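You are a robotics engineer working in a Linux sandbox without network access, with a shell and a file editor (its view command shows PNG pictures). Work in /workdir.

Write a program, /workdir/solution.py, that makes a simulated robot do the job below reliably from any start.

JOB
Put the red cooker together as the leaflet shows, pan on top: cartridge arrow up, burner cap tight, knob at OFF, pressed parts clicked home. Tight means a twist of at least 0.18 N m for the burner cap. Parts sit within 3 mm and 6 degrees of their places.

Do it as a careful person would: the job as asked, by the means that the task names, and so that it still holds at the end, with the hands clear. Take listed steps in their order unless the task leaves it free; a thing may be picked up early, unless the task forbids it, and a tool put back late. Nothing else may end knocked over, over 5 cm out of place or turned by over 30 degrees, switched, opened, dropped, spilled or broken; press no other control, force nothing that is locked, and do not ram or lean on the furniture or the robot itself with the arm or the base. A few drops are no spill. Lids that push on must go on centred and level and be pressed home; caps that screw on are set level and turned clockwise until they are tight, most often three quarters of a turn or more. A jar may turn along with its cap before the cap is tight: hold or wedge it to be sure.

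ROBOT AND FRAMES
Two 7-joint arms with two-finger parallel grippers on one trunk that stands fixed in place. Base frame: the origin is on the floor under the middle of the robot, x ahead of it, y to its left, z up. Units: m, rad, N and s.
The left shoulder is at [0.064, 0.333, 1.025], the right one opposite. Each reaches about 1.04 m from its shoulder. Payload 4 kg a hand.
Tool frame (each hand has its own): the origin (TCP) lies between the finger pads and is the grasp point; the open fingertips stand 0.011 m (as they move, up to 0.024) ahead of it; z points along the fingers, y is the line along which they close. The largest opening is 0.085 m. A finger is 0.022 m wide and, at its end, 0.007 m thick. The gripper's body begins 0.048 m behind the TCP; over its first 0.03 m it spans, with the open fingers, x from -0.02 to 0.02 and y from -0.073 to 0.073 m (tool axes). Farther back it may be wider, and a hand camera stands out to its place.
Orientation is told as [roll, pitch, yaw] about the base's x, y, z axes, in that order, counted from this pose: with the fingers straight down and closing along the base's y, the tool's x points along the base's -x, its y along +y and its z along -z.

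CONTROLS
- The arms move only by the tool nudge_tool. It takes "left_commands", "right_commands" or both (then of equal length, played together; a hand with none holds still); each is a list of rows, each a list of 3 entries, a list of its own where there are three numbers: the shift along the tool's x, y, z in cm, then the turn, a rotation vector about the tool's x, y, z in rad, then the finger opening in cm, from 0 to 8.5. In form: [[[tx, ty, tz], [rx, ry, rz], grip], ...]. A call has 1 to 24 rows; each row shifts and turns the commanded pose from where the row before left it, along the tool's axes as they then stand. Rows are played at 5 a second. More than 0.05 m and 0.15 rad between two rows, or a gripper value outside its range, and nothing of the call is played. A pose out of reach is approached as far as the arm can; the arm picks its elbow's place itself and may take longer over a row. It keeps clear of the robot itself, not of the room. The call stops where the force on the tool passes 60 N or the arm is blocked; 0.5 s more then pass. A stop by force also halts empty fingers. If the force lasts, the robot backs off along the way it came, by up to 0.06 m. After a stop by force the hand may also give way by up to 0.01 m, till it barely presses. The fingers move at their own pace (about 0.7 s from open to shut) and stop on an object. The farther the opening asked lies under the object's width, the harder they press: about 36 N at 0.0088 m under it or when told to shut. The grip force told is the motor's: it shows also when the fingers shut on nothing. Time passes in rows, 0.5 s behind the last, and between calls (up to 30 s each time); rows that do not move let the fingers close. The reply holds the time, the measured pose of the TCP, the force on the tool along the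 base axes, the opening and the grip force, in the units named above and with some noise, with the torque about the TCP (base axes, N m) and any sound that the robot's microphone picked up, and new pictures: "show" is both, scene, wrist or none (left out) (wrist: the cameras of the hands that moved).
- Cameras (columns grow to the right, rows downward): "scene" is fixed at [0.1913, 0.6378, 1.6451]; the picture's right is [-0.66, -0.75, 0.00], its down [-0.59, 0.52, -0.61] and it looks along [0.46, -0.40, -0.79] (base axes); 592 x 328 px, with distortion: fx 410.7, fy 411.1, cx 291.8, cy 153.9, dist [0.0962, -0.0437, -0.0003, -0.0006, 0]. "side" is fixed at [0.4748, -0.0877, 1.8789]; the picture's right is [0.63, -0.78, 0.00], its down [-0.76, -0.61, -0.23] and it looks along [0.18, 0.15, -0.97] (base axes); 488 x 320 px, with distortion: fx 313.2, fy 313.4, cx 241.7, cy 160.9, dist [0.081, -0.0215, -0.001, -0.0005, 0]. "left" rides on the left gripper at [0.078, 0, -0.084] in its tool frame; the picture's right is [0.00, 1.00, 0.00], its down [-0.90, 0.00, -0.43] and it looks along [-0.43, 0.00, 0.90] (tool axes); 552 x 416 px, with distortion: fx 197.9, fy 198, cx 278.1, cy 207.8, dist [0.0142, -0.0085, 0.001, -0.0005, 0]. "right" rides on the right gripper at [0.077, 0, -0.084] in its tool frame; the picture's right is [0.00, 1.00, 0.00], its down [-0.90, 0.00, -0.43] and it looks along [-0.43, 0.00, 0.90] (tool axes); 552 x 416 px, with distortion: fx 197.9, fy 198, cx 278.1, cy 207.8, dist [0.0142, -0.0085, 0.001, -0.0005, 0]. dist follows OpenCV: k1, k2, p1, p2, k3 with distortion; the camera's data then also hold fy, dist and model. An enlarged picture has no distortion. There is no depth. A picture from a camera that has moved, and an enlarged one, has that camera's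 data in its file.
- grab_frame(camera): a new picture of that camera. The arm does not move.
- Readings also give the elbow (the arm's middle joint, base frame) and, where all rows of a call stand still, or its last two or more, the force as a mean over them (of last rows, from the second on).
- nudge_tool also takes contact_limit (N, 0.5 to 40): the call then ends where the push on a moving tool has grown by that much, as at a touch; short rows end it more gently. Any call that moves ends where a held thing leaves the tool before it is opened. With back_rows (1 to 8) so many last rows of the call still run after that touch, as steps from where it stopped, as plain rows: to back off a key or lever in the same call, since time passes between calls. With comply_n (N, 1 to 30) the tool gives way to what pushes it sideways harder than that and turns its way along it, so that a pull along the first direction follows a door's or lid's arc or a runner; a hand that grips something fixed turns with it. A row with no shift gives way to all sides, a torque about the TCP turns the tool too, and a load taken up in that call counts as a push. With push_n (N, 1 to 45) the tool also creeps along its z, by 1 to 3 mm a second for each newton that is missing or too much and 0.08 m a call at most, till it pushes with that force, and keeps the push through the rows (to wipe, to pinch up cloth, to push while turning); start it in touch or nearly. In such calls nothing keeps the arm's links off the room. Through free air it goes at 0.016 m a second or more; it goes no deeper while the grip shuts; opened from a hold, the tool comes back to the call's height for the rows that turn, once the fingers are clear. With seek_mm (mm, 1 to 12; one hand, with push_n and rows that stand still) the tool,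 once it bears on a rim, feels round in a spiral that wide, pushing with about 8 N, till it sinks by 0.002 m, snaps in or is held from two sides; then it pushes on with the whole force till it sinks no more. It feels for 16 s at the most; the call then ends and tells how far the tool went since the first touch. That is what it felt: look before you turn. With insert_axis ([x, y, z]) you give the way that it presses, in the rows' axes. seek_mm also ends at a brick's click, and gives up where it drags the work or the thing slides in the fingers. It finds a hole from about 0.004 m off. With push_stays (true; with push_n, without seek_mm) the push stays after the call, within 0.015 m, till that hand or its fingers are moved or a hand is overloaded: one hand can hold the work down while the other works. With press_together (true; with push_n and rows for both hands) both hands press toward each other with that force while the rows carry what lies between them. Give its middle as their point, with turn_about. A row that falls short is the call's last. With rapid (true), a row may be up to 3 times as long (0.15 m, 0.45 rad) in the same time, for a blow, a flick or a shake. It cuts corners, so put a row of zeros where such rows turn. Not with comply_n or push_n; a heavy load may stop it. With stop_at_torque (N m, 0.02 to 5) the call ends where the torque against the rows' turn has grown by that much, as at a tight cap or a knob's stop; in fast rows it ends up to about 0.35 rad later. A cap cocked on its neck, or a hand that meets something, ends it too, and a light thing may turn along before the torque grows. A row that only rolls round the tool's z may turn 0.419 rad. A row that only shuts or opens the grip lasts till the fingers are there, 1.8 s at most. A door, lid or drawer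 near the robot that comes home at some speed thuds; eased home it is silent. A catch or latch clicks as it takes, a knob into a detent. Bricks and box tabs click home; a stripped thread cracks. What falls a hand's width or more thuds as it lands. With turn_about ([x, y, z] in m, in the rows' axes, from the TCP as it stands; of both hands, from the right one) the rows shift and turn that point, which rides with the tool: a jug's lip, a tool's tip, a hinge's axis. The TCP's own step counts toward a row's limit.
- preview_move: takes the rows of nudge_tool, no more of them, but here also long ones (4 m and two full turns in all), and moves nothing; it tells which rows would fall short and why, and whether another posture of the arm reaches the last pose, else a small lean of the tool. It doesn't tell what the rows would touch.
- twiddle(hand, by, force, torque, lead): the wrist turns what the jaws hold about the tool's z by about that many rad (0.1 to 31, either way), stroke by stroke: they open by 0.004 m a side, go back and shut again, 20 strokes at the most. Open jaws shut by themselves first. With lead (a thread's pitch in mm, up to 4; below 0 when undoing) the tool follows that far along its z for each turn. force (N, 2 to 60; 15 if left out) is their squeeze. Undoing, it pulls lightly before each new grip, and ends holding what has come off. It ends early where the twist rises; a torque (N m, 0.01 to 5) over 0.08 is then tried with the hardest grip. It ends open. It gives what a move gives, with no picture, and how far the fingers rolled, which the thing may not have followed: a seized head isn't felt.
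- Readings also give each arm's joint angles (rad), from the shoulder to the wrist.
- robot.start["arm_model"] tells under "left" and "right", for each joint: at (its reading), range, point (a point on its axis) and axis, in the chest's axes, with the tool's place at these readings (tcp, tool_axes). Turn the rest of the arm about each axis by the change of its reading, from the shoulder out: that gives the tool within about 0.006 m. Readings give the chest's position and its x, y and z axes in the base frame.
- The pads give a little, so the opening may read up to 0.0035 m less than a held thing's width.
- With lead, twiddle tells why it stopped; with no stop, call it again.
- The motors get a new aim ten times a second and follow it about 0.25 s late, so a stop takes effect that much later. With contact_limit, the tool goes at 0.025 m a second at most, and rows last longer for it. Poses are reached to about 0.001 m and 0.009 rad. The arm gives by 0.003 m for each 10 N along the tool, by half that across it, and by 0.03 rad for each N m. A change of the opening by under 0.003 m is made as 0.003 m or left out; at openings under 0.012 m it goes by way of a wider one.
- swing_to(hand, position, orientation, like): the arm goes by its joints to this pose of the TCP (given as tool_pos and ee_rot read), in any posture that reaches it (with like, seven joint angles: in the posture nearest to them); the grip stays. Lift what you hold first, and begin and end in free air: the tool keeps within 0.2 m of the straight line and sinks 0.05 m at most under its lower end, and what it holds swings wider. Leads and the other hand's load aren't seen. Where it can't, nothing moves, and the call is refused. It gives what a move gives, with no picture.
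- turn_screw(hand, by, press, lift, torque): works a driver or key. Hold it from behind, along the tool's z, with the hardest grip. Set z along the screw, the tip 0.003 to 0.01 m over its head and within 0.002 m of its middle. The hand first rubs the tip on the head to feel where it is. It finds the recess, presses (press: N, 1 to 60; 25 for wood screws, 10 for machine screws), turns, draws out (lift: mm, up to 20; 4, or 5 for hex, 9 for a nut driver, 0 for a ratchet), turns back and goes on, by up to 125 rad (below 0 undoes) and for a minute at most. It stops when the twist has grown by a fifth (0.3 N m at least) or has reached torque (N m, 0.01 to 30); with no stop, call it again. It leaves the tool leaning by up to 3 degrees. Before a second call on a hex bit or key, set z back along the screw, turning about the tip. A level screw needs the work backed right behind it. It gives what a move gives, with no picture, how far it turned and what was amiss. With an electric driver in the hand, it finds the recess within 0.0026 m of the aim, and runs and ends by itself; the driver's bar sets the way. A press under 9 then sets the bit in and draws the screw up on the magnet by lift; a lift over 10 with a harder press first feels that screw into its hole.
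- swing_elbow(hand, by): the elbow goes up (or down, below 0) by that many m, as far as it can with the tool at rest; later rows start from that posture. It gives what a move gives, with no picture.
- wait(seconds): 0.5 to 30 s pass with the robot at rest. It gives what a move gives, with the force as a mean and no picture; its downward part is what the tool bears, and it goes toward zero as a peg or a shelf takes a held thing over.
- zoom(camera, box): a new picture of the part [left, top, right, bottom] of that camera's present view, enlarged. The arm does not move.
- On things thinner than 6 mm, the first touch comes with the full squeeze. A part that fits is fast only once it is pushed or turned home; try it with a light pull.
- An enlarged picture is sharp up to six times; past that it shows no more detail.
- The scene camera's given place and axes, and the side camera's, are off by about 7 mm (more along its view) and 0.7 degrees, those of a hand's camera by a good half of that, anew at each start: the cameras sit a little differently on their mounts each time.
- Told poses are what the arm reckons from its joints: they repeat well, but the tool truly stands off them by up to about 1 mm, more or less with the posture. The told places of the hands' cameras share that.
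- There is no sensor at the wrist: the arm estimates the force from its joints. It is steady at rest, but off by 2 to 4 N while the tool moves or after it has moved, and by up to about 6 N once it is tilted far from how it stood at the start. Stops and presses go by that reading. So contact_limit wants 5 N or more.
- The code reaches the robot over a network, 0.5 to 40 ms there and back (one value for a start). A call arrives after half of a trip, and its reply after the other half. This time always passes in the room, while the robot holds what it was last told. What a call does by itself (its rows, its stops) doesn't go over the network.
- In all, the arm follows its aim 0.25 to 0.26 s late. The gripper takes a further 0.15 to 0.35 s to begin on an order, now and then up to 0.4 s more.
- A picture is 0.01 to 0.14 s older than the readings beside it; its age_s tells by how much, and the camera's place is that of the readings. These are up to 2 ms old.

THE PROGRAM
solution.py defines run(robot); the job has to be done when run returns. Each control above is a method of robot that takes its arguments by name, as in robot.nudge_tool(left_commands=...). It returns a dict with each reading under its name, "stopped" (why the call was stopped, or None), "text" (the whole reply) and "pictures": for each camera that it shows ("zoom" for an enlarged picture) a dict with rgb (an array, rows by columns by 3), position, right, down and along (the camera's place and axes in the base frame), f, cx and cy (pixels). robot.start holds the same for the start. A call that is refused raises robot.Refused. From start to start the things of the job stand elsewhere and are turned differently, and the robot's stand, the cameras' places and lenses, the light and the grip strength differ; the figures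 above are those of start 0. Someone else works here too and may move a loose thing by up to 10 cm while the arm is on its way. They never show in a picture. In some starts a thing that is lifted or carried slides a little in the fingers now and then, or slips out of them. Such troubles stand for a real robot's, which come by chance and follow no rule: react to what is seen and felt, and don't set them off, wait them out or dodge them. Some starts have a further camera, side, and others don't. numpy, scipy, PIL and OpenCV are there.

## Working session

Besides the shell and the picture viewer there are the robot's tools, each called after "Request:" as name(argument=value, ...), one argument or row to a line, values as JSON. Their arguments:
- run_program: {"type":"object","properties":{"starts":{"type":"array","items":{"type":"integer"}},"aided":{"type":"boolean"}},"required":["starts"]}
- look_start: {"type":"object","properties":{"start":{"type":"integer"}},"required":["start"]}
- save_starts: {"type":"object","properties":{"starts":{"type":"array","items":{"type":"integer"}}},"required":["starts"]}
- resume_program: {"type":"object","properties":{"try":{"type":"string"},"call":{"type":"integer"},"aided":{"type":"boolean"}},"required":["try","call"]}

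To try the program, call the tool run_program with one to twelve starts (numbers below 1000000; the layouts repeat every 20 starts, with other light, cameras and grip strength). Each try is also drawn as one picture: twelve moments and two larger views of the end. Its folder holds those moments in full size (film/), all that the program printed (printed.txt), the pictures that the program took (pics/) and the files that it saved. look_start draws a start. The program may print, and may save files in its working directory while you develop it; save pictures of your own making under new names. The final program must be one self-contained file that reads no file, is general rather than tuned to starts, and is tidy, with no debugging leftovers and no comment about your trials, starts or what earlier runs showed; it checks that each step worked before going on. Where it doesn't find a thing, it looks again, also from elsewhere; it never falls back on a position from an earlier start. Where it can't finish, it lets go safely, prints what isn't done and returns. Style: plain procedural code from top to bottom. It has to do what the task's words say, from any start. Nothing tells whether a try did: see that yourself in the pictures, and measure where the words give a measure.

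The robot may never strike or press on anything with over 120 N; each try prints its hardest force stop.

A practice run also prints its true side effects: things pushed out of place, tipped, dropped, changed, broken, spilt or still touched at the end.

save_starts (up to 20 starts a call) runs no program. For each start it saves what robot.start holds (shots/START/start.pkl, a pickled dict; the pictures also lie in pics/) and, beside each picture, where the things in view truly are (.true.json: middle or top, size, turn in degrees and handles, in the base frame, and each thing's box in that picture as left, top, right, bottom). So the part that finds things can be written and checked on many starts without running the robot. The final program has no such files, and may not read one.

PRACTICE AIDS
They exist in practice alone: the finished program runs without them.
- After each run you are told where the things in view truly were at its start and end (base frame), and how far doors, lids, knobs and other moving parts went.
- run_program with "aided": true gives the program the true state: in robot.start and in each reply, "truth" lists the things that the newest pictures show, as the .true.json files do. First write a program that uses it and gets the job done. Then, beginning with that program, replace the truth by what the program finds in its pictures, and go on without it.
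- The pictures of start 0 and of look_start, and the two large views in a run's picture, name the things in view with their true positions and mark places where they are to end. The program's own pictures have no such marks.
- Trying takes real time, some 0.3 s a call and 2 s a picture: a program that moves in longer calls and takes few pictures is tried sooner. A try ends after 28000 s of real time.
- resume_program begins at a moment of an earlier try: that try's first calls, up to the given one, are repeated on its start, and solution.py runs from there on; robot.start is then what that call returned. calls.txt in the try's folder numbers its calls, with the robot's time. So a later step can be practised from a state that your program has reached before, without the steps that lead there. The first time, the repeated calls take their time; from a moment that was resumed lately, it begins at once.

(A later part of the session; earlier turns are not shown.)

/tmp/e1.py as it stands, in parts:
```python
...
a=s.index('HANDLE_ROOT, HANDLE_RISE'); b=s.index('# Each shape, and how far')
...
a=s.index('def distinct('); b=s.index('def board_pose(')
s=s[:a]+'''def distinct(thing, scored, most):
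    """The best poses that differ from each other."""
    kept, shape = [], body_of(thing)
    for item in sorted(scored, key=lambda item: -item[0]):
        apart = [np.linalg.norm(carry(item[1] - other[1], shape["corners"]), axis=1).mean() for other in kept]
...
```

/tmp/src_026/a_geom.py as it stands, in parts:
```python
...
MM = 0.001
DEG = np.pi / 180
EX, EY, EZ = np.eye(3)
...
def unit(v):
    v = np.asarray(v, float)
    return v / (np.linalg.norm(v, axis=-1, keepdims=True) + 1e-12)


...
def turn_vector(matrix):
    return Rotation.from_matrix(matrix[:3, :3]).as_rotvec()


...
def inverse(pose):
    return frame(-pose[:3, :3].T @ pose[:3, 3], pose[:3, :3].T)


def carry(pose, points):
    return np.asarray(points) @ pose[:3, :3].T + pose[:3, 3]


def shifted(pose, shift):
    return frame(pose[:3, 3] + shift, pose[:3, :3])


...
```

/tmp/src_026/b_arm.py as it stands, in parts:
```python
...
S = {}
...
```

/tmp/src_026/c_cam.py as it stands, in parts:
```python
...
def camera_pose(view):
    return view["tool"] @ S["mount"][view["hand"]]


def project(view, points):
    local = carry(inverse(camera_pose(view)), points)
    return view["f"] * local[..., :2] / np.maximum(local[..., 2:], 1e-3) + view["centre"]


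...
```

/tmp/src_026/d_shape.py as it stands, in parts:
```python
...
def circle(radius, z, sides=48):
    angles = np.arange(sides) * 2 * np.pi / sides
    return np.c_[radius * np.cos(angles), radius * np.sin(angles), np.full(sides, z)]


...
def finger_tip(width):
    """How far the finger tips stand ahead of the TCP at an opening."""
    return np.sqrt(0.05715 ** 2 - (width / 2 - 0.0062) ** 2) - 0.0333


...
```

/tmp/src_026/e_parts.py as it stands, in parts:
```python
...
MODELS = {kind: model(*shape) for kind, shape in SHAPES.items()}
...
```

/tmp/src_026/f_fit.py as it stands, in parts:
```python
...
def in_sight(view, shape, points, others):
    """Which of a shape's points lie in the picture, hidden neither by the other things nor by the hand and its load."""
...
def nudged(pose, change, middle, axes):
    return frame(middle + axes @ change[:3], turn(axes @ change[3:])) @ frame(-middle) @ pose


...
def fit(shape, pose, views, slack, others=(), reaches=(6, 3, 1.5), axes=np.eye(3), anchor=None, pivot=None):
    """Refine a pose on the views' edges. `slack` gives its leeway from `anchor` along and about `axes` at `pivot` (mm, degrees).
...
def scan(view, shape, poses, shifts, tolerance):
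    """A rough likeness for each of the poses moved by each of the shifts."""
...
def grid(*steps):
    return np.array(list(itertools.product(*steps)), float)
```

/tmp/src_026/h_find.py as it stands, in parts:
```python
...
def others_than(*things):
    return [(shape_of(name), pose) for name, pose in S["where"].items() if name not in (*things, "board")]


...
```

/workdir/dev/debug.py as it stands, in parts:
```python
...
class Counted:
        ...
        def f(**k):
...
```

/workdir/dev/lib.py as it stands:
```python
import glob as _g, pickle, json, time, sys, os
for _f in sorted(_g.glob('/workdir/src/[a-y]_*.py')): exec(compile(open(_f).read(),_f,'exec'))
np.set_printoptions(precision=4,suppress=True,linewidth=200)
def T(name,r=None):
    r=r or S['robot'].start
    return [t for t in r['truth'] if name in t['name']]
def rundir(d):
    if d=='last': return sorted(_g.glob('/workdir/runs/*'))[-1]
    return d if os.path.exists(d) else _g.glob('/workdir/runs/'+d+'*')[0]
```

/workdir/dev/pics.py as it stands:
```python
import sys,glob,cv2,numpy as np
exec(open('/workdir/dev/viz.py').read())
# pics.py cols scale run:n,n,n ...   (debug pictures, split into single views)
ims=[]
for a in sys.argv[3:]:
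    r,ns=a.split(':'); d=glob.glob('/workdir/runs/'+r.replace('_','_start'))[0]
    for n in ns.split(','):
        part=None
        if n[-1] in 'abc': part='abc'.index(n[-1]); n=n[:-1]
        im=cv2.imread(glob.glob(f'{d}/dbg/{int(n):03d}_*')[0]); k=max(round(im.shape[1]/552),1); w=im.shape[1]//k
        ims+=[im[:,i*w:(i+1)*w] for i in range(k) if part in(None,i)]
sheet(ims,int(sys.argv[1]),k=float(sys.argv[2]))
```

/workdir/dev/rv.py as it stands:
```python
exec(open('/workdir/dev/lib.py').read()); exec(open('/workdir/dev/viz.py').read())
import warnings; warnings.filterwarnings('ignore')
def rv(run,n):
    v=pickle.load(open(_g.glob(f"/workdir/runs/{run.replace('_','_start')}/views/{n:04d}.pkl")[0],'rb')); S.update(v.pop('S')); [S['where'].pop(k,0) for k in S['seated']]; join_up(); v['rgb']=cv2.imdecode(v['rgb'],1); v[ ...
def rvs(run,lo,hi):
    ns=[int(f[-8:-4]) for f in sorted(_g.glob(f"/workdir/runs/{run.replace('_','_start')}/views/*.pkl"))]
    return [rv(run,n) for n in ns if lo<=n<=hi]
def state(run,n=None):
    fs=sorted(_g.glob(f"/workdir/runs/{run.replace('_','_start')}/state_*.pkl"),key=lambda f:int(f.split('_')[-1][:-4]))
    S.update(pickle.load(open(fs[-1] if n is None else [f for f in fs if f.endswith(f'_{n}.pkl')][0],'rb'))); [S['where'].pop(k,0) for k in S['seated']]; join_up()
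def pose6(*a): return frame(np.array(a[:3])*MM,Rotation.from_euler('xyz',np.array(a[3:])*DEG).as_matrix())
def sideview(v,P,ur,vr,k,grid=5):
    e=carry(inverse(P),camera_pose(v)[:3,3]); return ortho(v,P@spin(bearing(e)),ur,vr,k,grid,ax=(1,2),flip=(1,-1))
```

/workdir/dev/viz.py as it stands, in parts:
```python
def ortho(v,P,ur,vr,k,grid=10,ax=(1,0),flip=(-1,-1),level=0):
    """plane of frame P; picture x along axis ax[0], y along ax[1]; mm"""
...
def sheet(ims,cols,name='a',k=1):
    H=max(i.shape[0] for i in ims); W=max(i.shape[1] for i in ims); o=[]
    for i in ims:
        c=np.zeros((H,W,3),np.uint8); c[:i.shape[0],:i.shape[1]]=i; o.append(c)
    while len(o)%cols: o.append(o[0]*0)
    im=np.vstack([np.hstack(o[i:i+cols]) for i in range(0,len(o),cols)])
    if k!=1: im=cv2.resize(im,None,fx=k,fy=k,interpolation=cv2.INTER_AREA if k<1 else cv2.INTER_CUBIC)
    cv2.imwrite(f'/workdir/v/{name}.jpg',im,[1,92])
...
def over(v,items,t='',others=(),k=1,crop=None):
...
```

View /workdir/v/a.jpg

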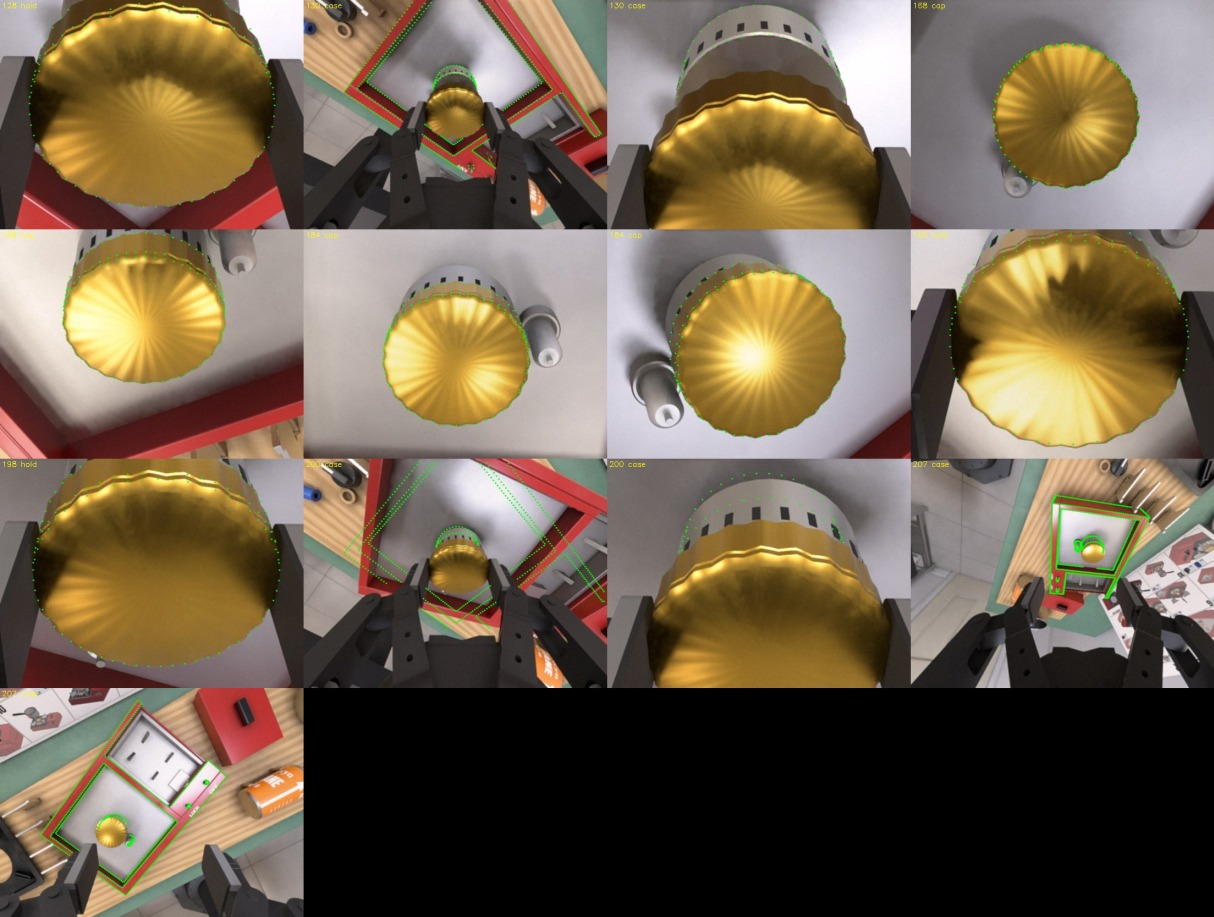

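```bash
cd /workdir; cat > dev/rp <<'E'
#!/usr/bin/env python3
# rp run_start from to : compact replies
import sys,re,glob
d=glob.glob('/workdir/runs/'+sys.argv[1].replace('_','_start'))[0]
for b in open(d+'/replies.txt').read().split('#####')[1:]:
    h=b.split('\n')[0]; n=int(h.split()[0])
    if not int(sys.argv[2])<=n<=int(sys.argv[3]) or 'zoom' in h: continue
    hand='left' if 'left' in h else 'right'
    g=lambda k:(re.search(hand+'_'+k+r': (.*)',b) or [0,''])[1]
    rest=' '.join(l for l in b.split('\n')[1:] if not l.strip().startswith(('t:','left','right','chest')))
    print(re.sub(r"['{}]|nudge_tool|_commands|hand': '\w+',",'',h)[:50].strip(),g('tool_pos'),g('ee_rot'),'F',g('contact_force'),'T',g('wrist_torque'),'w',g('width'),g('grip_force'),rest[:110])
E
chmod +x dev/rp; dev/rp 026_245 134 160;  dev/rp 026_245 174 176; dev/rp 026_245 221 229
```

```text
134  left: 9, contact_limit: 6 [0.6864, 0.1282, 0.8517] [0.0, 0.0, -2.377] F [0.8, -1.5, 2.3] T [0.24, 0.16, 0.15] w 0.0558 40.9 stopped in row 7 (left hand): the force on the tool changed by as much as was asked; the commanded pose now li
135 twiddle  by: 1.5707963267948966, force: 15, t [0.6866, 0.1276, 0.8513] [0.002, -0.002, 2.339] F [1.7, -2.0, 2.2] T [0.21, 0.15, 0.04] w 0.0694 0.0 fingers rolled: 1.571 strokes: 2 
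136  left: 14 [0.6869, 0.1278, 0.8514] [0.002, 0.002, -2.378] F [1.1, -2.2, 2.8] T [0.21, 0.02, 0.08] w 0.0694 0.0 
137 twiddle  by: 1.5707963267948966, force: 15, t [0.6865, 0.1277, 0.8513] [0.002, 0.002, 2.337] F [0.0, -2.1, 1.5] T [0.31, -0.05, 0.11] w 0.0694 0.0 fingers rolled: 1.571 strokes: 2 
138  left: 14 [0.6863, 0.1278, 0.8513] [0.002, 0.007, -2.379] F [1.7, -1.1, 2.8] T [0.1, 0.25, 0.09] w 0.0694 0.1 
139 twiddle  by: 1.5707963267948966, force: 15, t [0.6862, 0.128, 0.851] [-0.002, -0.002, 2.332] F [0.6, -0.9, 0.4] T [0.16, 0.05, 0.02] w 0.0694 0.0 fingers rolled: 1.571 strokes: 2 
140  left: 14 [0.6871, 0.1264, 0.8506] [-0.002, 0.0, -2.37] F [-1.2, -0.8, 1.9] T [0.25, -0.17, 0.07] w 0.0694 0.1 
141 twiddle  by: 1.5707963267948966, force: 15, t [0.6856, 0.1281, 0.8506] [-0.004, 0.0, 2.339] F [-0.2, -1.5, 1.0] T [0.2, -0.09, 0.04] w 0.0694 0.0 fingers rolled: 1.571 strokes: 2 
142  left: 14 [0.6867, 0.1267, 0.8507] [0.0, 0.0, -2.375] F [0.7, -2.4, 2.5] T [0.33, 0.09, 0.09] w 0.0694 0.0 
143 twiddle  by: 1.5707963267948966, force: 15, t [0.6858, 0.128, 0.8507] [-0.005, 0.002, 2.337] F [0.7, -2.1, 1.7] T [0.3, 0.05, 0.13] w 0.0694 0.1 fingers rolled: 1.571 strokes: 2 
144  left: 14 [0.6869, 0.1264, 0.8506] [0.0, 0.0, -2.375] F [0.7, -2.0, 1.7] T [0.34, 0.09, 0.01] w 0.0694 0.0 
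145 twiddle  by: 1.5707963267948966, force: 15, t [0.6859, 0.1277, 0.8511] [-0.005, -0.003, 2.335] F [2.0, -1.7, 1.5] T [0.15, 0.27, 0.04] w 0.0694 0.1 fingers rolled: 1.571 strokes: 2 
146  left: 14 [0.6867, 0.1272, 0.8512] [0.002, -0.001, -2.375] F [-0.6, -3.1, 0.6] T [0.4, -0.11, 0.09] w 0.0694 0.1 
147 twiddle  by: 1.5707963267948966, force: 15, t [0.6861, 0.1279, 0.8512] [0.002, -0.002, 2.335] F [-0.6, -1.6, 2.7] T [0.18, -0.1, 0.09] w 0.0694 0.0 fingers rolled: 1.571 strokes: 2 
148  left: 14 [0.6868, 0.1262, 0.8518] [0.0, 0.0, -2.376] F [2.5, -1.5, 2.1] T [0.26, 0.26, 0.05] w 0.0697 0.0 
149 twiddle  by: 1.5707963267948966, force: 15, t [0.6857, 0.1281, 0.8513] [-0.003, 0.0, 2.335] F [0.6, -3.1, 0.2] T [0.41, 0.17, 0.12] w 0.0694 0.1 fingers rolled: 1.571 strokes: 2 
150  left: 14 [0.6868, 0.1269, 0.8513] [0.003, 0.0, -2.377] F [2.1, -1.4, 2.1] T [0.3, 0.24, 0.01] w 0.0694 0.1 
151 twiddle  by: 1.5707963267948966, force: 15, t [0.6858, 0.1279, 0.8514] [-0.002, 0.002, 2.328] F [1.1, -1.7, 2.1] T [0.17, 0.11, 0.07] w 0.0697 0.0 fingers rolled: 1.571 strokes: 2 
152  left: 14 [0.6869, 0.1272, 0.8516] [0.004, -0.007, -2.372] F [0.2, -1.6, 1.6] T [0.32, 0.05, 0.01] w 0.0697 0.1 
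153 twiddle  by: 1.5707963267948966, force: 15, t [0.6858, 0.1281, 0.8515] [0.004, 0.0, 2.337] F [0.0, -2.5, 1.8] T [0.4, -0.01, 0.03] w 0.0697 0.0 fingers rolled: 1.571 strokes: 2 
154  left: 14 [0.6866, 0.1267, 0.852] [0.005, 0.0, -2.37] F [1.5, -0.3, 1.1] T [0.16, 0.17, 0.1] w 0.0697 0.1 
155 twiddle  by: 1.5707963267948966, force: 15, t [0.6857, 0.1279, 0.8516] [-0.003, 0.0, 2.339] F [1.3, 0.3, 1.3] T [0.07, 0.18, 0.16] w 0.0697 0.0 fingers rolled: 1.571 strokes: 2 
156  left: 14 [0.6866, 0.1272, 0.8522] [0.002, -0.006, -2.375] F [2.7, -0.8, 2.8] T [0.07, 0.42, 0.04] w 0.0697 0.0 
157 twiddle  by: 1.5707963267948966, force: 15, t [0.6858, 0.1282, 0.8519] [0.0, 0.0, 2.337] F [0.3, -1.3, 2.5] T [0.15, -0.05, 0.1] w 0.0697 0.1 fingers rolled: 1.571 strokes: 2 
158  left: 14 [0.6864, 0.1269, 0.8521] [0.002, -0.009, -2.376] F [2.0, -1.8, 0.7] T [0.35, 0.23, -0.01] w 0.0697 0.0 
159 twiddle  by: 1.5707963267948966, force: 15, t [0.6864, 0.1283, 0.8639] [-0.002, 0.0, -2.374] F [-1.8, -0.3, 4.6] T [0.21, -0.29, 0.0] w 0.019 3.4 fingers rolled: 0.0 strokes: 0 stopped: the grip shut on nothing 
160  left: 1 [0.6865, 0.1283, 0.8609] [0.005, 0.002, -2.372] F [0.9, -1.1, 1.3] T [0.2, 0.01, 0.01] w 0.0721 0.1 
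174  left: 1 [0.6861, 0.1278, 0.8475] [0.009, -0.016, 3.086] F [1.0, -0.9, 3.7] T [0.24, 0.16, 0.04] w 0.0561 41.3 
175 twiddle  by: 1.5707963267948966, force: 15, t [0.686, 0.1274, 0.8477] [0.014, 0.002, 1.716] F [2.0, -1.2, 1.7] T [0.13, 0.54, 0.04] w 0.0551 40.5 heard: pop fingers rolled: 1.082 strokes: 3 stopped: it has come off its thread and is still held 
176  left: 1 [0.6858, 0.1273, 0.8482] [0.014, 0.002, 1.714] F [0.5, -1.3, 3.1] T [0.22, -0.05, 0.12] w 0.0717 0.1 
221  left: 1 [0.6912, 0.135, 0.8482] [-0.002, -0.002, 1.026] F [1.0, -2.0, 2.1] T [0.42, 0.57, 0.12] w 0.0561 41.3 
222 twiddle  by: 1.5707963267948966, force: 15, t [0.6911, 0.1351, 0.8478] [-0.012, -0.009, 0.499] F [0.0, -0.5, 1.5] T [0.16, 0.04, 0.05] w 0.0704 0.1 fingers rolled: 1.571 strokes: 2 
223  left: 6 [0.6907, 0.1348, 0.848] [-0.007, 0.0, 1.03] F [1.6, -1.3, 0.9] T [0.19, 0.22, 0.09] w 0.0704 0.0 
224 twiddle  by: 1.5707963267948966, force: 15, t [0.6914, 0.1354, 0.851] [-0.005, -0.008, 0.506] F [1.0, -1.4, 1.5] T [0.21, 0.02, -0.03] w 0.07 0.0 fingers rolled: 1.571 strokes: 2 
225  left: 6 [0.6907, 0.1352, 0.8512] [-0.002, -0.002, 1.021] F [0.7, -2.2, 2.3] T [0.32, 0.04, 0.09] w 0.07 0.1 
226 twiddle  by: 1.5707963267948966, force: 15, t [0.6925, 0.1358, 0.8514] [-0.003, -0.008, 0.498] F [1.8, -2.5, 4.0] T [0.4, 0.33, 0.0] w 0.0694 0.1 fingers rolled: 1.571 strokes: 2 
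227  left: 6 [0.6902, 0.1345, 0.8513] [0.0, 0.002, 1.026] F [1.8, -2.1, 2.4] T [0.3, 0.23, -0.01] w 0.0694 0.0 
228 twiddle  by: 1.5707963267948966, force: 15, t [0.6901, 0.1348, 0.852] [0.004, 0.001, 0.904] F [1.2, -1.5, 1.7] T [0.16, 0.16, -0.08] w 0.0697 0.0 fingers rolled: 0.017 strokes: 2 stopped: the twist at the wrist rose to the torque asked for 
229  left: 1 [0.6901, 0.1348, 0.852] [0.004, 0.001, 0.904] F [1.2, -1.5, 1.7] T [0.16, 0.16, -0.09] w 0.0724 0.1 
```

```bash
cd /workdir; grep -hE "twiddle|screwed|touch cap|fastened cap" runs/026_start*/log.txt runs/025_start*/log.txt | cut -c1-150
```

```text
 161   NOTE touch cap 3.7
 186     twiddle  F [-0.2  0.5  3.2] w 69.1 | fingers rolled: 0.192 strokes: 2 stopped: the twist at the wrist rose to the torque asked for
 186   screwed True -0.4 55.5 98.1 179.5 0.9 28.2
 186   NOTE fastened cap True 2.1
 139   NOTE touch cap 3.0
 164     twiddle  F [ 0.2 -1.9  1.8] w 69.3 | fingers rolled: 0.192 strokes: 2 stopped: the twist at the wrist rose to the torque asked for
 164   screwed True -0.9 55.6 101.2 -179.2 -1.3 31.0
 164   NOTE fastened cap True 4.9
 151   NOTE touch cap 4.3
 176     twiddle  F [ 0.   0.1 -0.5] w 69.3 | fingers rolled: 0.017 strokes: 2 stopped: the twist at the wrist rose to the torque asked for
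 176   screwed True 0.1 56.2 101.0 -179.9 1.2 35.8
 176   NOTE fastened cap True 5.2
 171   NOTE touch cap 4.0
 196     twiddle  F [-0.8 -1.5 -0.1] w 69.1 | fingers rolled: 0.017 strokes: 2 stopped: the twist at the wrist rose to the torque asked for
 196   screwed True -1.7 55.9 102.8 179.5 0.1 37.9
 196   NOTE fastened cap True 6.7
 134   NOTE touch cap 3.0
 159     twiddle  F [-1.8 -0.3  4.6] w 19.0 | fingers rolled: 0.0 strokes: 0 stopped: the grip shut on nothing
 159   screwed False -0.1 56.1 111.6 -179.9 0.0 44.9
 159   NOTE fastened cap False 15.2
 175     twiddle  F [ 2.  -1.2  1.7] w 55.1 | heard: pop fingers rolled: 1.082 strokes: 3 stopped: it has come off its thread and is still held
 175   screwed False 0.7 54.9 96.2 179.2 -0.1 -78.8
 175   NOTE fastened cap False 0.3
 228     twiddle  F [ 1.2 -1.5  1.7] w 69.7 | fingers rolled: 0.017 strokes: 2 stopped: the twist at the wrist rose to the torque asked for
 228   screwed True -0.8 55.3 100.7 179.8 -0.1 -150.5
 228   NOTE fastened cap True 4.7
 164   NOTE touch cap 3.5
 189     twiddle  F [ 0.  -0.7 -1.8] w 68.9 | fingers rolled: 0.035 strokes: 2 stopped: the twist at the wrist rose to the torque asked for
 189   screwed True -0.4 55.1 97.8 179.9 0.0 34.3
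 189   NOTE fastened cap True 2.2
 180   NOTE touch cap 3.9
 205     twiddle  F [ 1.7 -1.3  0.6] w 69.2 | fingers rolled: 0.192 strokes: 2 stopped: the twist at the wrist rose to the torque asked for
 205   screwed True 0.7 54.9 97.9 179.4 0.2 27.4
 205   NOTE fastened cap True 2.2
 175   NOTE touch cap 3.6
 200     twiddle  F [-1.5  0.8  0.1] w 69.1 | fingers rolled: 0.017 strokes: 2 stopped: the twist at the wrist rose to the torque asked for
 200   screwed True 0.0 55.5 99.7 179.9 0.0 35.0
 200   NOTE fastened cap True 3.2
 137   NOTE touch cap 3.7
 162     twiddle  F [ 1.5  0.3 -1.4] w 69.0 | fingers rolled: 0.035 strokes: 2 stopped: the twist at the wrist rose to the torque asked for
 162   screwed True -0.5 55.6 98.1 -179.8 -0.1 35.4
 162   NOTE fastened cap True 2.5
 152   NOTE touch cap 4.3
 177     twiddle  F [ 1.5 -1.1  0.3] w 69.2 | fingers rolled: 0.192 strokes: 2 stopped: the twist at the wrist rose to the torque asked for
 177   screwed True -0.1 55.0 98.2 -180.0 -0.9 28.7
 177   NOTE fastened cap True 2.5
 180   NOTE touch cap 4.2
 205     twiddle  F [-1.2 -1.6  1.1] w 69.2 | fingers rolled: 0.017 strokes: 2 stopped: the twist at the wrist rose to the torque asked for
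 205   screwed True -0.3 55.4 99.1 180.0 -2.7 40.7
 205   NOTE fastened cap True 3.4
 279   NOTE touch cap 3.9
 304     twiddle  F [-0.1  1.7  0.2] w 68.9 | fingers rolled: 0.035 strokes: 2 stopped: the twist at the wrist rose to the torque asked for
 304   screwed True 0.5 55.5 99.2 179.8 -0.7 36.3
 304   NOTE fastened cap True 3.5
 155   NOTE touch cap 3.9
 180     twiddle  F [ 1.1 -0.5 -2.2] w 69.3 | fingers rolled: 0.017 strokes: 2 stopped: the twist at the wrist rose to the torque asked for
 180   screwed True 0.3 55.2 97.8 -179.6 -2.5 39.0
 180   NOTE fastened cap True 2.1
 156   NOTE touch cap 4.3
 181     twiddle  F [-0.8 -2.   0.4] w 69.1 | fingers rolled: 0.017 strokes: 2 stopped: the twist at the wrist rose to the torque asked for
 181   screwed True -0.7 55.7 101.4 -179.9 0.2 37.5
 181   NOTE fastened cap True 6.2
 157   NOTE touch cap 4.4
 182     twiddle  F [-0.3 -2.2  0.1] w 68.8 | fingers rolled: 0.017 strokes: 2 stopped: the twist at the wrist rose to the torque asked for
 182   screwed True -0.2 55.4 97.3 -179.9 -3.1 36.6
 182   NOTE fastened cap True 2.2
 175   NOTE touch cap 4.2
 200     twiddle  F [ 0.3  0.7 -0.9] w 69.2 | fingers rolled: 0.192 strokes: 2 stopped: the twist at the wrist rose to the torque asked for
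 200   screwed True -0.2 55.2 98.8 -179.5 -0.7 28.6
 200   NOTE fastened cap True 3.2
```

```bash
cd /workdir; W=190 dev/lg 026_245 570 760 | grep -v "^ *[0-9]* {cl14}"; python3 dev/pics.py 4 0.55 026_245:87,88,89,97,98,99,102
```

```text
 579 took knob False w 20.7 t=1085
 584 best knob 647.6 297.1 752.4 -0.4 -0.6 92.6 |case 14.1 221.8 0.6 -0.4 -0.6 72.5 0.55 0.04 0s pic 87
 588 spot knob 719.2 166.9 815.1 -6.3 25.5 -33.7 [0.43, 0.39, 0.34] 0.48 4s
 592 best knob 754.7 199.1 826.6 -91.6 61.3 108.0 |case 81.1 93.0 74.8 -91.6 61.3 87.9 0.40 0.26 1s pic 88
 596 best knob 624.6 180.5 818.6 -40.6 22.7 167.0 |case -47.5 120.2 66.7 -40.6 22.7 147.0 0.42 0.37 1s pic 89
 600 best knob 627.5 174.7 816.6 -21.8 19.2 159.6 |case -46.8 113.7 64.7 -21.8 19.2 139.6 0.33 0.30 1s pic 90
 604 best knob 621.2 171.5 817.7 93.2 49.0 157.7 |case -53.8 112.9 65.9 93.2 49.0 137.7 0.36 0.27 1s pic 91
 631 spot knob 720.4 364.0 752.6 -0.1 -0.8 102.0 [0.34, 0.34, 0.33] 0.58 13s
 635 best knob 719.7 363.2 752.2 0.3 0.1 100.1 |case 104.5 259.2 0.4 0.3 0.1 80.0 0.54 0.35 1s pic 92
 635 PLAN knob ('left', 'seat', 'cost 0.4', 'tilt 12', 'w 10/26/26', 'lean 12') 0s
 642 took knob True w 9.9 t=1185
 644 hold knob True w 9.9 shift [-0.2 -0. 0.5] turn [ 0.1 0.2 -0.1] 0.55 0.55 0.47 0.51 0.37 pic 93
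 646 hold knob True w 9.9 shift [0.1 0. 0.1] turn [ 0. -0.4 -0.3] 0.43 0.44 0.43 0.44 0.44 pic 94
 648 case True moved 0.7 0.3 0.1 0.0 -0.0 -0.2 to [710.9 84.4 751.9] 0.63 pic 95
 651 {cl6} F [1.9 0.2 3.2] w 9.9 | row 8 : TOUCH
 651 NOTE touch knob 1.6
 652 {cl20} F [ 1.1 -2.5 3.7] w 9.9 | row 8 : TOUCH
 653 {cl32} F [-1.1 -0.8 6.7] w 9.9 | row 10 : TOUCH
 654 {cl40} F [-1.8 -0.5 3.2] w 9.9 | heard: snap row 14 : TOUCH
 654 NOTE fastened knob True -0.1
 663 best knob 677.4 -52.7 814.8 0.2 -1.0 -159.7 |case -78.1 -117.5 62.9 0.2 -1.0 -179.6 0.52 0.34 1s pic 96
 663 case True moved -0.2 -0.2 -0.1 0.0 -0.0 -0.0 to [710.8 84.1 751.8] 0.60 pic 97
 663 home? knob True [0.5 0.5 1.2]
 663 ===== knob True call 663 t=1218 real 1747
 669 best pan 707.9 -345.2 752.0 0.2 0.1 178.3 |case -148.4 -402.8 0.2 0.2 0.1 158.5 0.50 0.67 0.52 0.50 0.48 1s pic 98
 669 PLAN pan ('right', 'seat', 'cost 0.7', 'tilt 15', 'w 5/21/21', 'lean 15') 0s
 678 took pan True w 5.1 t=1252
 680 hold pan True w 5.1 shift [-2.1 0.1 -0.5] turn [-0.6 -0.7 1. ] 0.59 0.59 0.59 0.42 0.30 pic 99
 685 hold pan True w 5.4 shift [-0.2 -0.2 -0.2] turn [-0.1 -0.1 -0. ] 0.61 0.61 0.61 0.35 0.31 pic 100
 686 case True moved -0.7 0.3 0.5 -0.0 0.0 0.1 to [710.1 84.1 752.3] 0.61 pic 101
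 688 {cl6} F [ 0.5 0.9 -1.8] w 5.4 | row 7 : TOUCH
 688 NOTE touch pan 0.5
 688 NOTE fastened pan None 0.5
 699 best pan 693.2 134.8 848.9 0.1 -0.2 -15.0 |case 1.4 53.5 96.6 0.1 -0.2 -34.9 0.62 0.62 0.62 0.74 0.74 1s pic 102
 699 case True moved -0.1 -0.6 -1.4 -0.0 0.0 -0.1 to [710.2 83.5 750.9] 0.58 pic 103
 699 PLAN pan ('left', 'seat', 'cost 0.5', 'tilt 15', 'w 5/21/21', 'lean 15') 0s
 707 took pan True w 5.1 t=1306
 709 hold pan True w 5.1 shift [ 0.8 -1.5 1.3] turn [-0.1 -0.9 -1.5] 0.37 0.38 0.38 0.36 0.20 pic 104
 714 hold pan True w 5.1 shift [ 0.1 -0.3 -0.1] turn [-0.2 0.4 -0.2] 0.37 0.38 0.31 0.38 0.38 pic 105
 715 case True moved -0.0 0.1 1.2 -0.0 -0.0 -0.0 to [710.1 83.6 752.1] 0.57 pic 106
 719 {cl6} F [ 1.7 1.1 -1.7] w 5.1 | row 8 : TOUCH
 719 NOTE touch pan -0.7
 719 NOTE fastened pan None -0.7
 728 best pan 692.0 135.1 849.4 0.1 0.0 -85.6 |case 0.5 54.6 97.3 0.1 0.0 -105.5 0.38 0.59 0.48 0.44 0.44 1s pic 107
 728 case True moved 0.1 -0.2 -1.1 0.0 0.0 0.0 to [710.3 83.4 751. ] 0.67 pic 108
 728 PLAN pan ('left', 'seat', 'cost 0.5', 'tilt 15', 'w 5/21/21', 'lean 15') 0s
 736 took pan True w 5.4 t=1348
 738 hold pan True w 5.4 shift [ 1.2 0.3 -0.5] turn [-0.7 -0.1 -1. ] 0.54 0.57 0.23 0.20 0.57 pic 109
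 743 hold pan True w 5.4 shift [ 0.1 -0.4 -0.4] turn [-0.3 0.1 -0.2] 0.58 0.58 0.58 0.17 0.23 pic 110
 744 case True moved -0.3 0.2 0.6 -0.0 -0.0 0.0 to [710. 83.5 751.6] 0.57 pic 111
 748 {cl6} F [ 0.6 -0.6 1.8] w 5.4 | row 7 : TOUCH
 748 NOTE touch pan 0.2
 748 NOTE fastened pan None 0.2
 757 best pan 692.6 134.5 849.5 -0.2 0.1 130.4 |case 1.0 53.8 97.9 -0.2 0.1 110.5 0.60 0.59 0.60 0.46 0.44 1s pic 112
 757 case True moved 0.5 -0.2 -0.2 0.0 0.0 -0.0 to [710.5 83.5 751.3] 0.61 pic 113
 757 home? pan True [1.2 0.1 0.6]
 757 ===== pan True call 757 t=1374 real 1931
 758 END real 1935 cpu 167 mem 311
```

View /workdir/v/a.jpg

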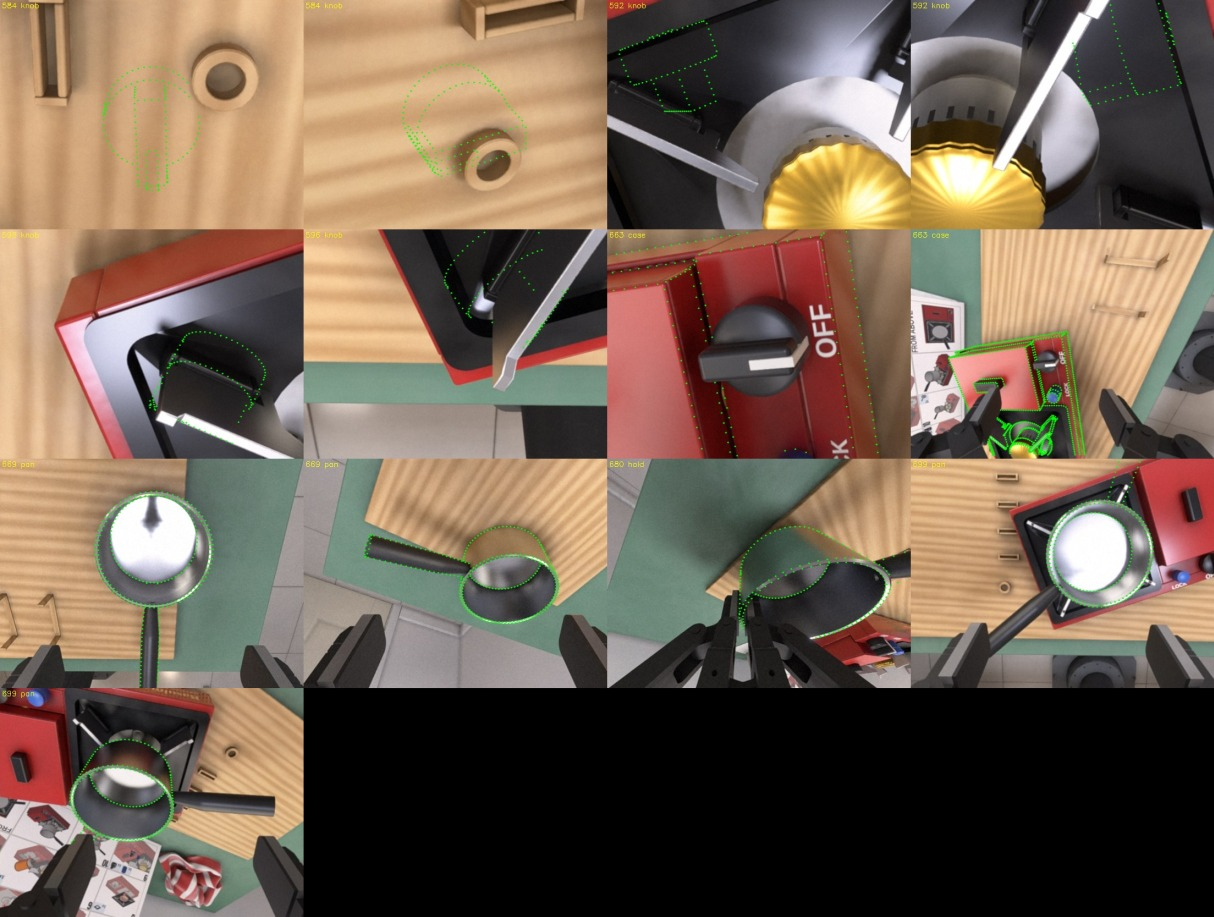

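```bash
cd /workdir; cat > /tmp/t.py <<'E'
exec(open('/workdir/dev/rv.py').read())
ims=[]
for n in (423,425,427,436):
    v=rv('026_248',n); sh=MODELS['hood']; tool=v['tool']; pose=tool@S['held']['hood']; axes=tool[:3,:3]
    tips=carry(tool,EZ*(finger_tip(S['width'])-6*MM))
    angs=range(-66,67,6)
    poses=[nudged(pose,np.r_[0,0,0,0,a*DEG,0],tips,axes) for a in angs]
    shifts=grid(np.arange(-12,13,2),[0],np.arange(-6,15,2))*MM@axes.T
    sc=scan(v,sh,poses,shifts,1.5*MM)
    res=[]
    for k in np.argsort(-sc.max(1))[:4]:
        seed=shifted(poses[k],shifts[sc[k].argmax()])
        p,s=fit(sh,seed,[v],(2,.5,2,1.5,5,3),(),(4,2.5,1.5,1.5),axes,seed,carry(inverse(pose),tips))
        res.append((s,p)); print(n,angs[k],'%.2f'%sc[k].max(),'fit %.2f'%s,turn_vector(p@inverse(pose))@axes/DEG,(carry(p@inverse(pose),tips)-tips)@axes*1e3)
    ims.append(over(v,[(sh,max(res,key=lambda r:r[0])[1])],str(n),[]))
cv2.imwrite('v/a.jpg',np.vstack([np.hstack(ims[:2]),np.hstack(ims[2:])]))
E
python3 /tmp/t.py
```

```text
423 0 0.67 fit 0.75 [-0.1732  0.0555 -0.172 ] [0.3644 0.0156 0.0363]
423 6 0.66 fit 0.74 [-0.1742  0.0731 -0.1706] [0.3343 0.0146 0.0798]
423 -6 0.57 fit 0.75 [-0.1672 -0.0234 -0.1665] [0.4576 0.0176 0.0047]
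423 12 0.52 fit 0.53 [-0.7466  9.4804 -0.2558] [-2.6546  0.0221  1.5926]
425 48 0.27 fit 0.26 [-0.1428 48.1018  0.5022] [-1.7064 -0.496  14.3642]
425 42 0.26 fit 0.26 [-0.3255 40.6427  0.8258] [ 0.8735 -0.3527 11.8602]
425 54 0.26 fit 0.25 [ 0.9663 53.8649  0.0818] [10.8177  0.7383  6.4794]
425 -54 0.26 fit 0.66 [  0.58   -56.1347   0.2143] [-4.1408 -0.0623 -1.5867]
427 12 0.38 fit 0.35 [-0.1215 14.017  -0.6563] [-6.9526  0.3236  1.7869]
427 -66 0.36 fit 0.60 [  0.3924 -70.5999   0.5704] [-4.8877 -0.136  -6.9686]
427 6 0.35 fit 0.27 [-0.6855  5.7107 -1.3192] [-1.566   0.2381  3.7873]
427 -54 0.33 fit 0.31 [  0.1068 -54.6185   0.2467] [-10.3828  -0.0914   1.3198]
436 12 0.33 fit 0.34 [ 1.0768 11.5188  1.4003] [-11.2171  -0.3219   1.0421]
436 6 0.31 fit 0.38 [1.4392 6.9278 1.266 ] [-6.0918  0.3491 -6.8612]
436 0 0.28 fit 0.30 [-0.7256 -0.3981 -2.1168] [-11.1381   0.1221  -5.9557]
436 -6 0.28 fit 0.29 [ 0.2445 -4.9216  0.4432] [-14.1371  -0.1304   1.0883]
```

View /workdir/v/a.jpg

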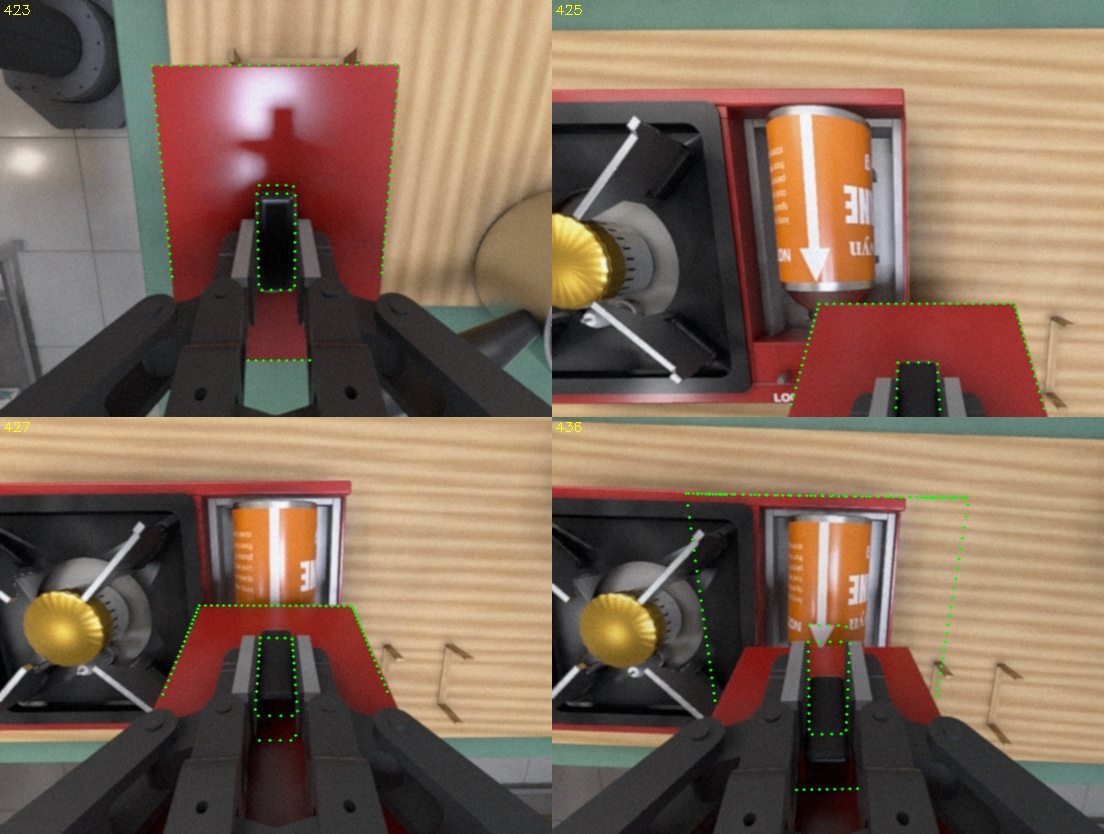

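```bash
cd /workdir; cat dev/viz.py | head -60; cat > /tmp/t.py <<'E'
exec(open('/workdir/dev/rv.py').read())
ims=[]
for r,lo,hi in (('026_248',451,451),('026_248',455,462),('026_248',428,428),('026_248',410,414)):
  for v in rvs(r,lo,hi):
    ims.append(over(v,[(MODELS['fixtures'],S['where']['fixtures'])],str(v['call']),[])) 
    pts=carry(S['where']['fixtures'],np.array([[x,y,z] for x in(-118,-52) for y in (-282,-272,-222,-212) for z in (0,25)])*MM)
    for p in project(v,pts): cv2.circle(ims[-1],tuple(int(a) for a in p),2,(0,255,0),-1)
ims=ims[:6]
cv2.imwrite('v/a.jpg',np.vstack([np.hstack(ims[:3]),np.hstack(ims[3:6])]))
E
python3 /tmp/t.py
```

```text
def ortho(v,P,ur,vr,k,grid=10,ax=(1,0),flip=(-1,-1),level=0):
    """plane of frame P; picture x along axis ax[0], y along ax[1]; mm"""
    us=np.arange(ur[0],ur[1],1/k)[::flip[0]]; vs=np.arange(vr[0],vr[1],1/k)[::flip[1]]
    U,W=np.meshgrid(us,vs); X=np.full(U.shape+(3,),float(level)); X[...,ax[0]]=U; X[...,ax[1]]=W
    p=project(v,carry(P,X*MM)).astype(np.float32)
    im=cv2.remap(v['rgb'],p[...,0],p[...,1],cv2.INTER_CUBIC)[:,:,::-1].copy(); o=im.copy()
    for g in range(int(np.ceil(ur[0]/grid))*grid,int(ur[1]),grid):
        x=int(np.argmin(abs(us-g))); cv2.line(o,(x,0),(x,o.shape[0]),(255,255,0),1); cv2.putText(im,str(g),(x-8,10),0,0.33,(0,255,255),1); cv2.putText(o,str(g),(x-8,10),0,0.33,(0,255,255),1)
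    for g in range(int(np.ceil(vr[0]/grid))*grid,int(vr[1]),grid):
        y=int(np.argmin(abs(vs-g))); cv2.line(o,(0,y),(o.shape[1],y),(255,255,0),1); cv2.putText(im,str(g),(0,y+3),0,0.33,(0,255,255),1); cv2.putText(o,str(g),(0,y+3),0,0.33,(0,255,255),1)
    return cv2.addWeighted(im,0.75,o,0.25,0)
def sheet(ims,cols,name='a',k=1):
    H=max(i.shape[0] for i in ims); W=max(i.shape[1] for i in ims); o=[]
    for i in ims:
        c=np.zeros((H,W,3),np.uint8); c[:i.shape[0],:i.shape[1]]=i; o.append(c)
    while len(o)%cols: o.append(o[0]*0)
    im=np.vstack([np.hstack(o[i:i+cols]) for i in range(0,len(o),cols)])
    if k!=1: im=cv2.resize(im,None,fx=k,fy=k,interpolation=cv2.INTER_AREA if k<1 else cv2.INTER_CUBIC)
    cv2.imwrite(f'/workdir/v/{name}.jpg',im,[1,92])
def raw(v,t='',rot=False):
    im=v['rgb'][:,:,::-1]
    im=(im[::-1,::-1] if rot else im).copy(); cv2.putText(im,str(t),(3,14),0,0.5,(0,255,255),1); return im
def tri(obs,P=None):
    A=np.zeros((3,3));b=np.zeros(3);L=[]
    for v,p in obs:
        r=rays(v,np.array(p,float)); c=camera_pose(v)[:3,3]; Q=np.eye(3)-np.outer(r,r); A+=Q;b+=Q@c;L.append((Q,c))
    X=np.linalg.solve(A,b); e=max(np.linalg.norm(Q@(X-c)) for Q,c in L)
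    if P is not None: X=carry(inverse(P),X)
    return np.round(X*1e3,1),round(e*1e3,1)
def picks(views,cols,pts,P,rot=True,k=1):
    for name,ps in pts.items():
        o=[]
        for x,y in ps:
            x,y=x/k,y/k; v=views[int(y//416)*cols+int(x//552)]; p=np.array([x%552,y%416])
            o.append((v,np.array([551,415])-p if rot else p))
        print(name,*tri(o,P))
def over(v,items,t='',others=(),k=1,crop=None):
    im=v['rgb'][:,:,::-1].copy()
    if k!=1: im=cv2.resize(im,None,fx=k,fy=k,interpolation=cv2.INTER_CUBIC)
    allp=[]
    for sh,P in items:
        sh=MODELS[sh] if isinstance(sh,str) else sh
        pts,n=facing_edges(v,sh,P); px=project(v,pts[in_sight(v,sh,pts,others)]); allp.append(px)
        for p in (px+0.5)*k-0.5: cv2.circle(im,tuple(int(round(c*8)) for c in p),7,(0,255,0),-1,cv2.LINE_AA,3)
    if crop and len(np.vstack(allp)):
        a=np.vstack(allp)*k; c=(a.min(0)+a.max(0))/2; r=max((a.max(0)-a.min(0)).max()*0.62,30)
        im=cv2.warpAffine(im,np.array([[crop/2/r,0,crop/2-c[0]*crop/2/r],[0,crop/2/r,crop/2-c[1]*crop/2/r]]),(crop,crop),flags=cv2.INTER_AREA)
    cv2.putText(im,str(t),(3,14),0,0.45,(0,255,255),1); return im
def ps(P): return np.r_[P[:3,3]*1e3,Rotation.from_matrix(P[:3,:3]).as_euler('xyz')/DEG].round(1)
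```

View /workdir/v/a.jpg

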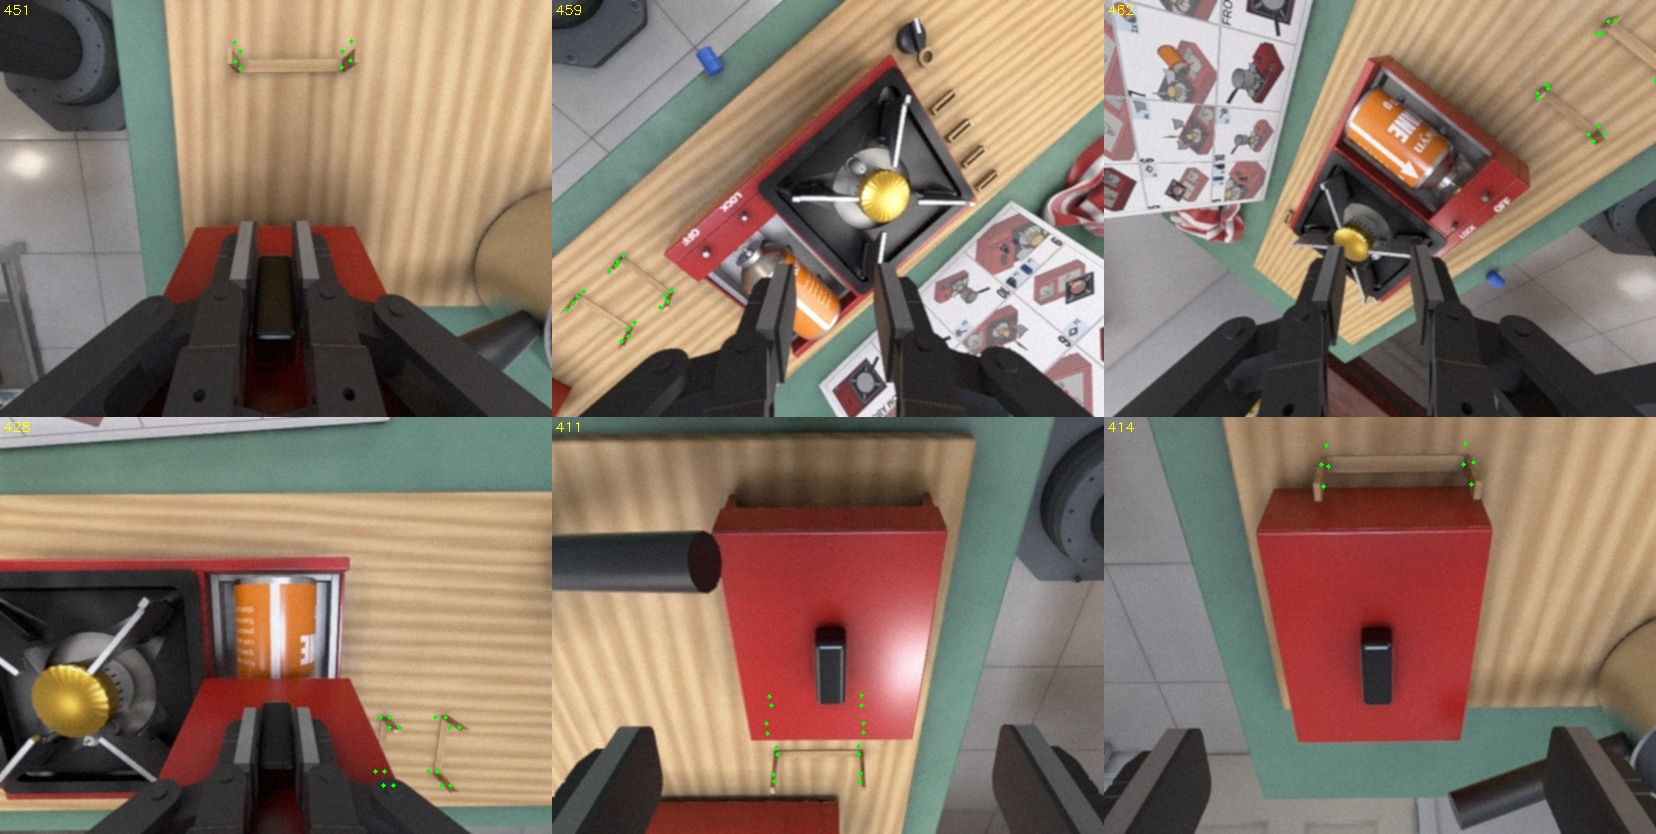

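```bash
cd /workdir; cat > /tmp/t.py <<'E'
exec(open('/workdir/dev/rv.py').read())
ims=[]
# all views that see the holder from a low angle along y
import glob
c=[]
for r in ('026_248','026_240','026_244','026_250'):
  for v in rvs(r,380,620):
    B=S['where']['fixtures'].copy() if 0 else None
for r in ('026_248','026_240','026_244','026_250'):
  ns=[int(f[-8:-4]) for f in sorted(glob.glob(f"/workdir/runs/{r.replace('_','_start')}/views/*.pkl"))]
  for n in ns:
    if n<380: continue
    v=rv(r,n); B=S['where']['fixtures'].copy()
    for y in (-277,-217):
        pts=carry(B,np.array([[x,y,z] for x in(-120,-50) for z in (0,45)])*MM)
        if in_sight(v,None,pts,others_than('fixtures')).all():
            e=carry(inverse(B),camera_pose(v)[:3,3])-[-.085,y*MM,0]; c.append((abs(unit(e)[1])*v['f']/np.linalg.norm(e),r,n,y,v,B))
c.sort(key=lambda a:-a[0])
for s,r,n,y,v,B in c[:6]:
    print(s,r,n,y); ims.append(ortho(v,B,(-135,-35),(-10,60),5,10,ax=(0,2),flip=(1,-1),level=y))
sheet(ims,3)
E
python3 /tmp/t.py
```

```text
997.0509075939332 026_244 421 -217
973.0336815863814 026_248 411 -217
946.5970463998684 026_248 465 -217
772.8689211770012 026_248 594 -277
630.8492922792194 026_248 414 -277
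600.0348506028337 026_248 470 -277
```

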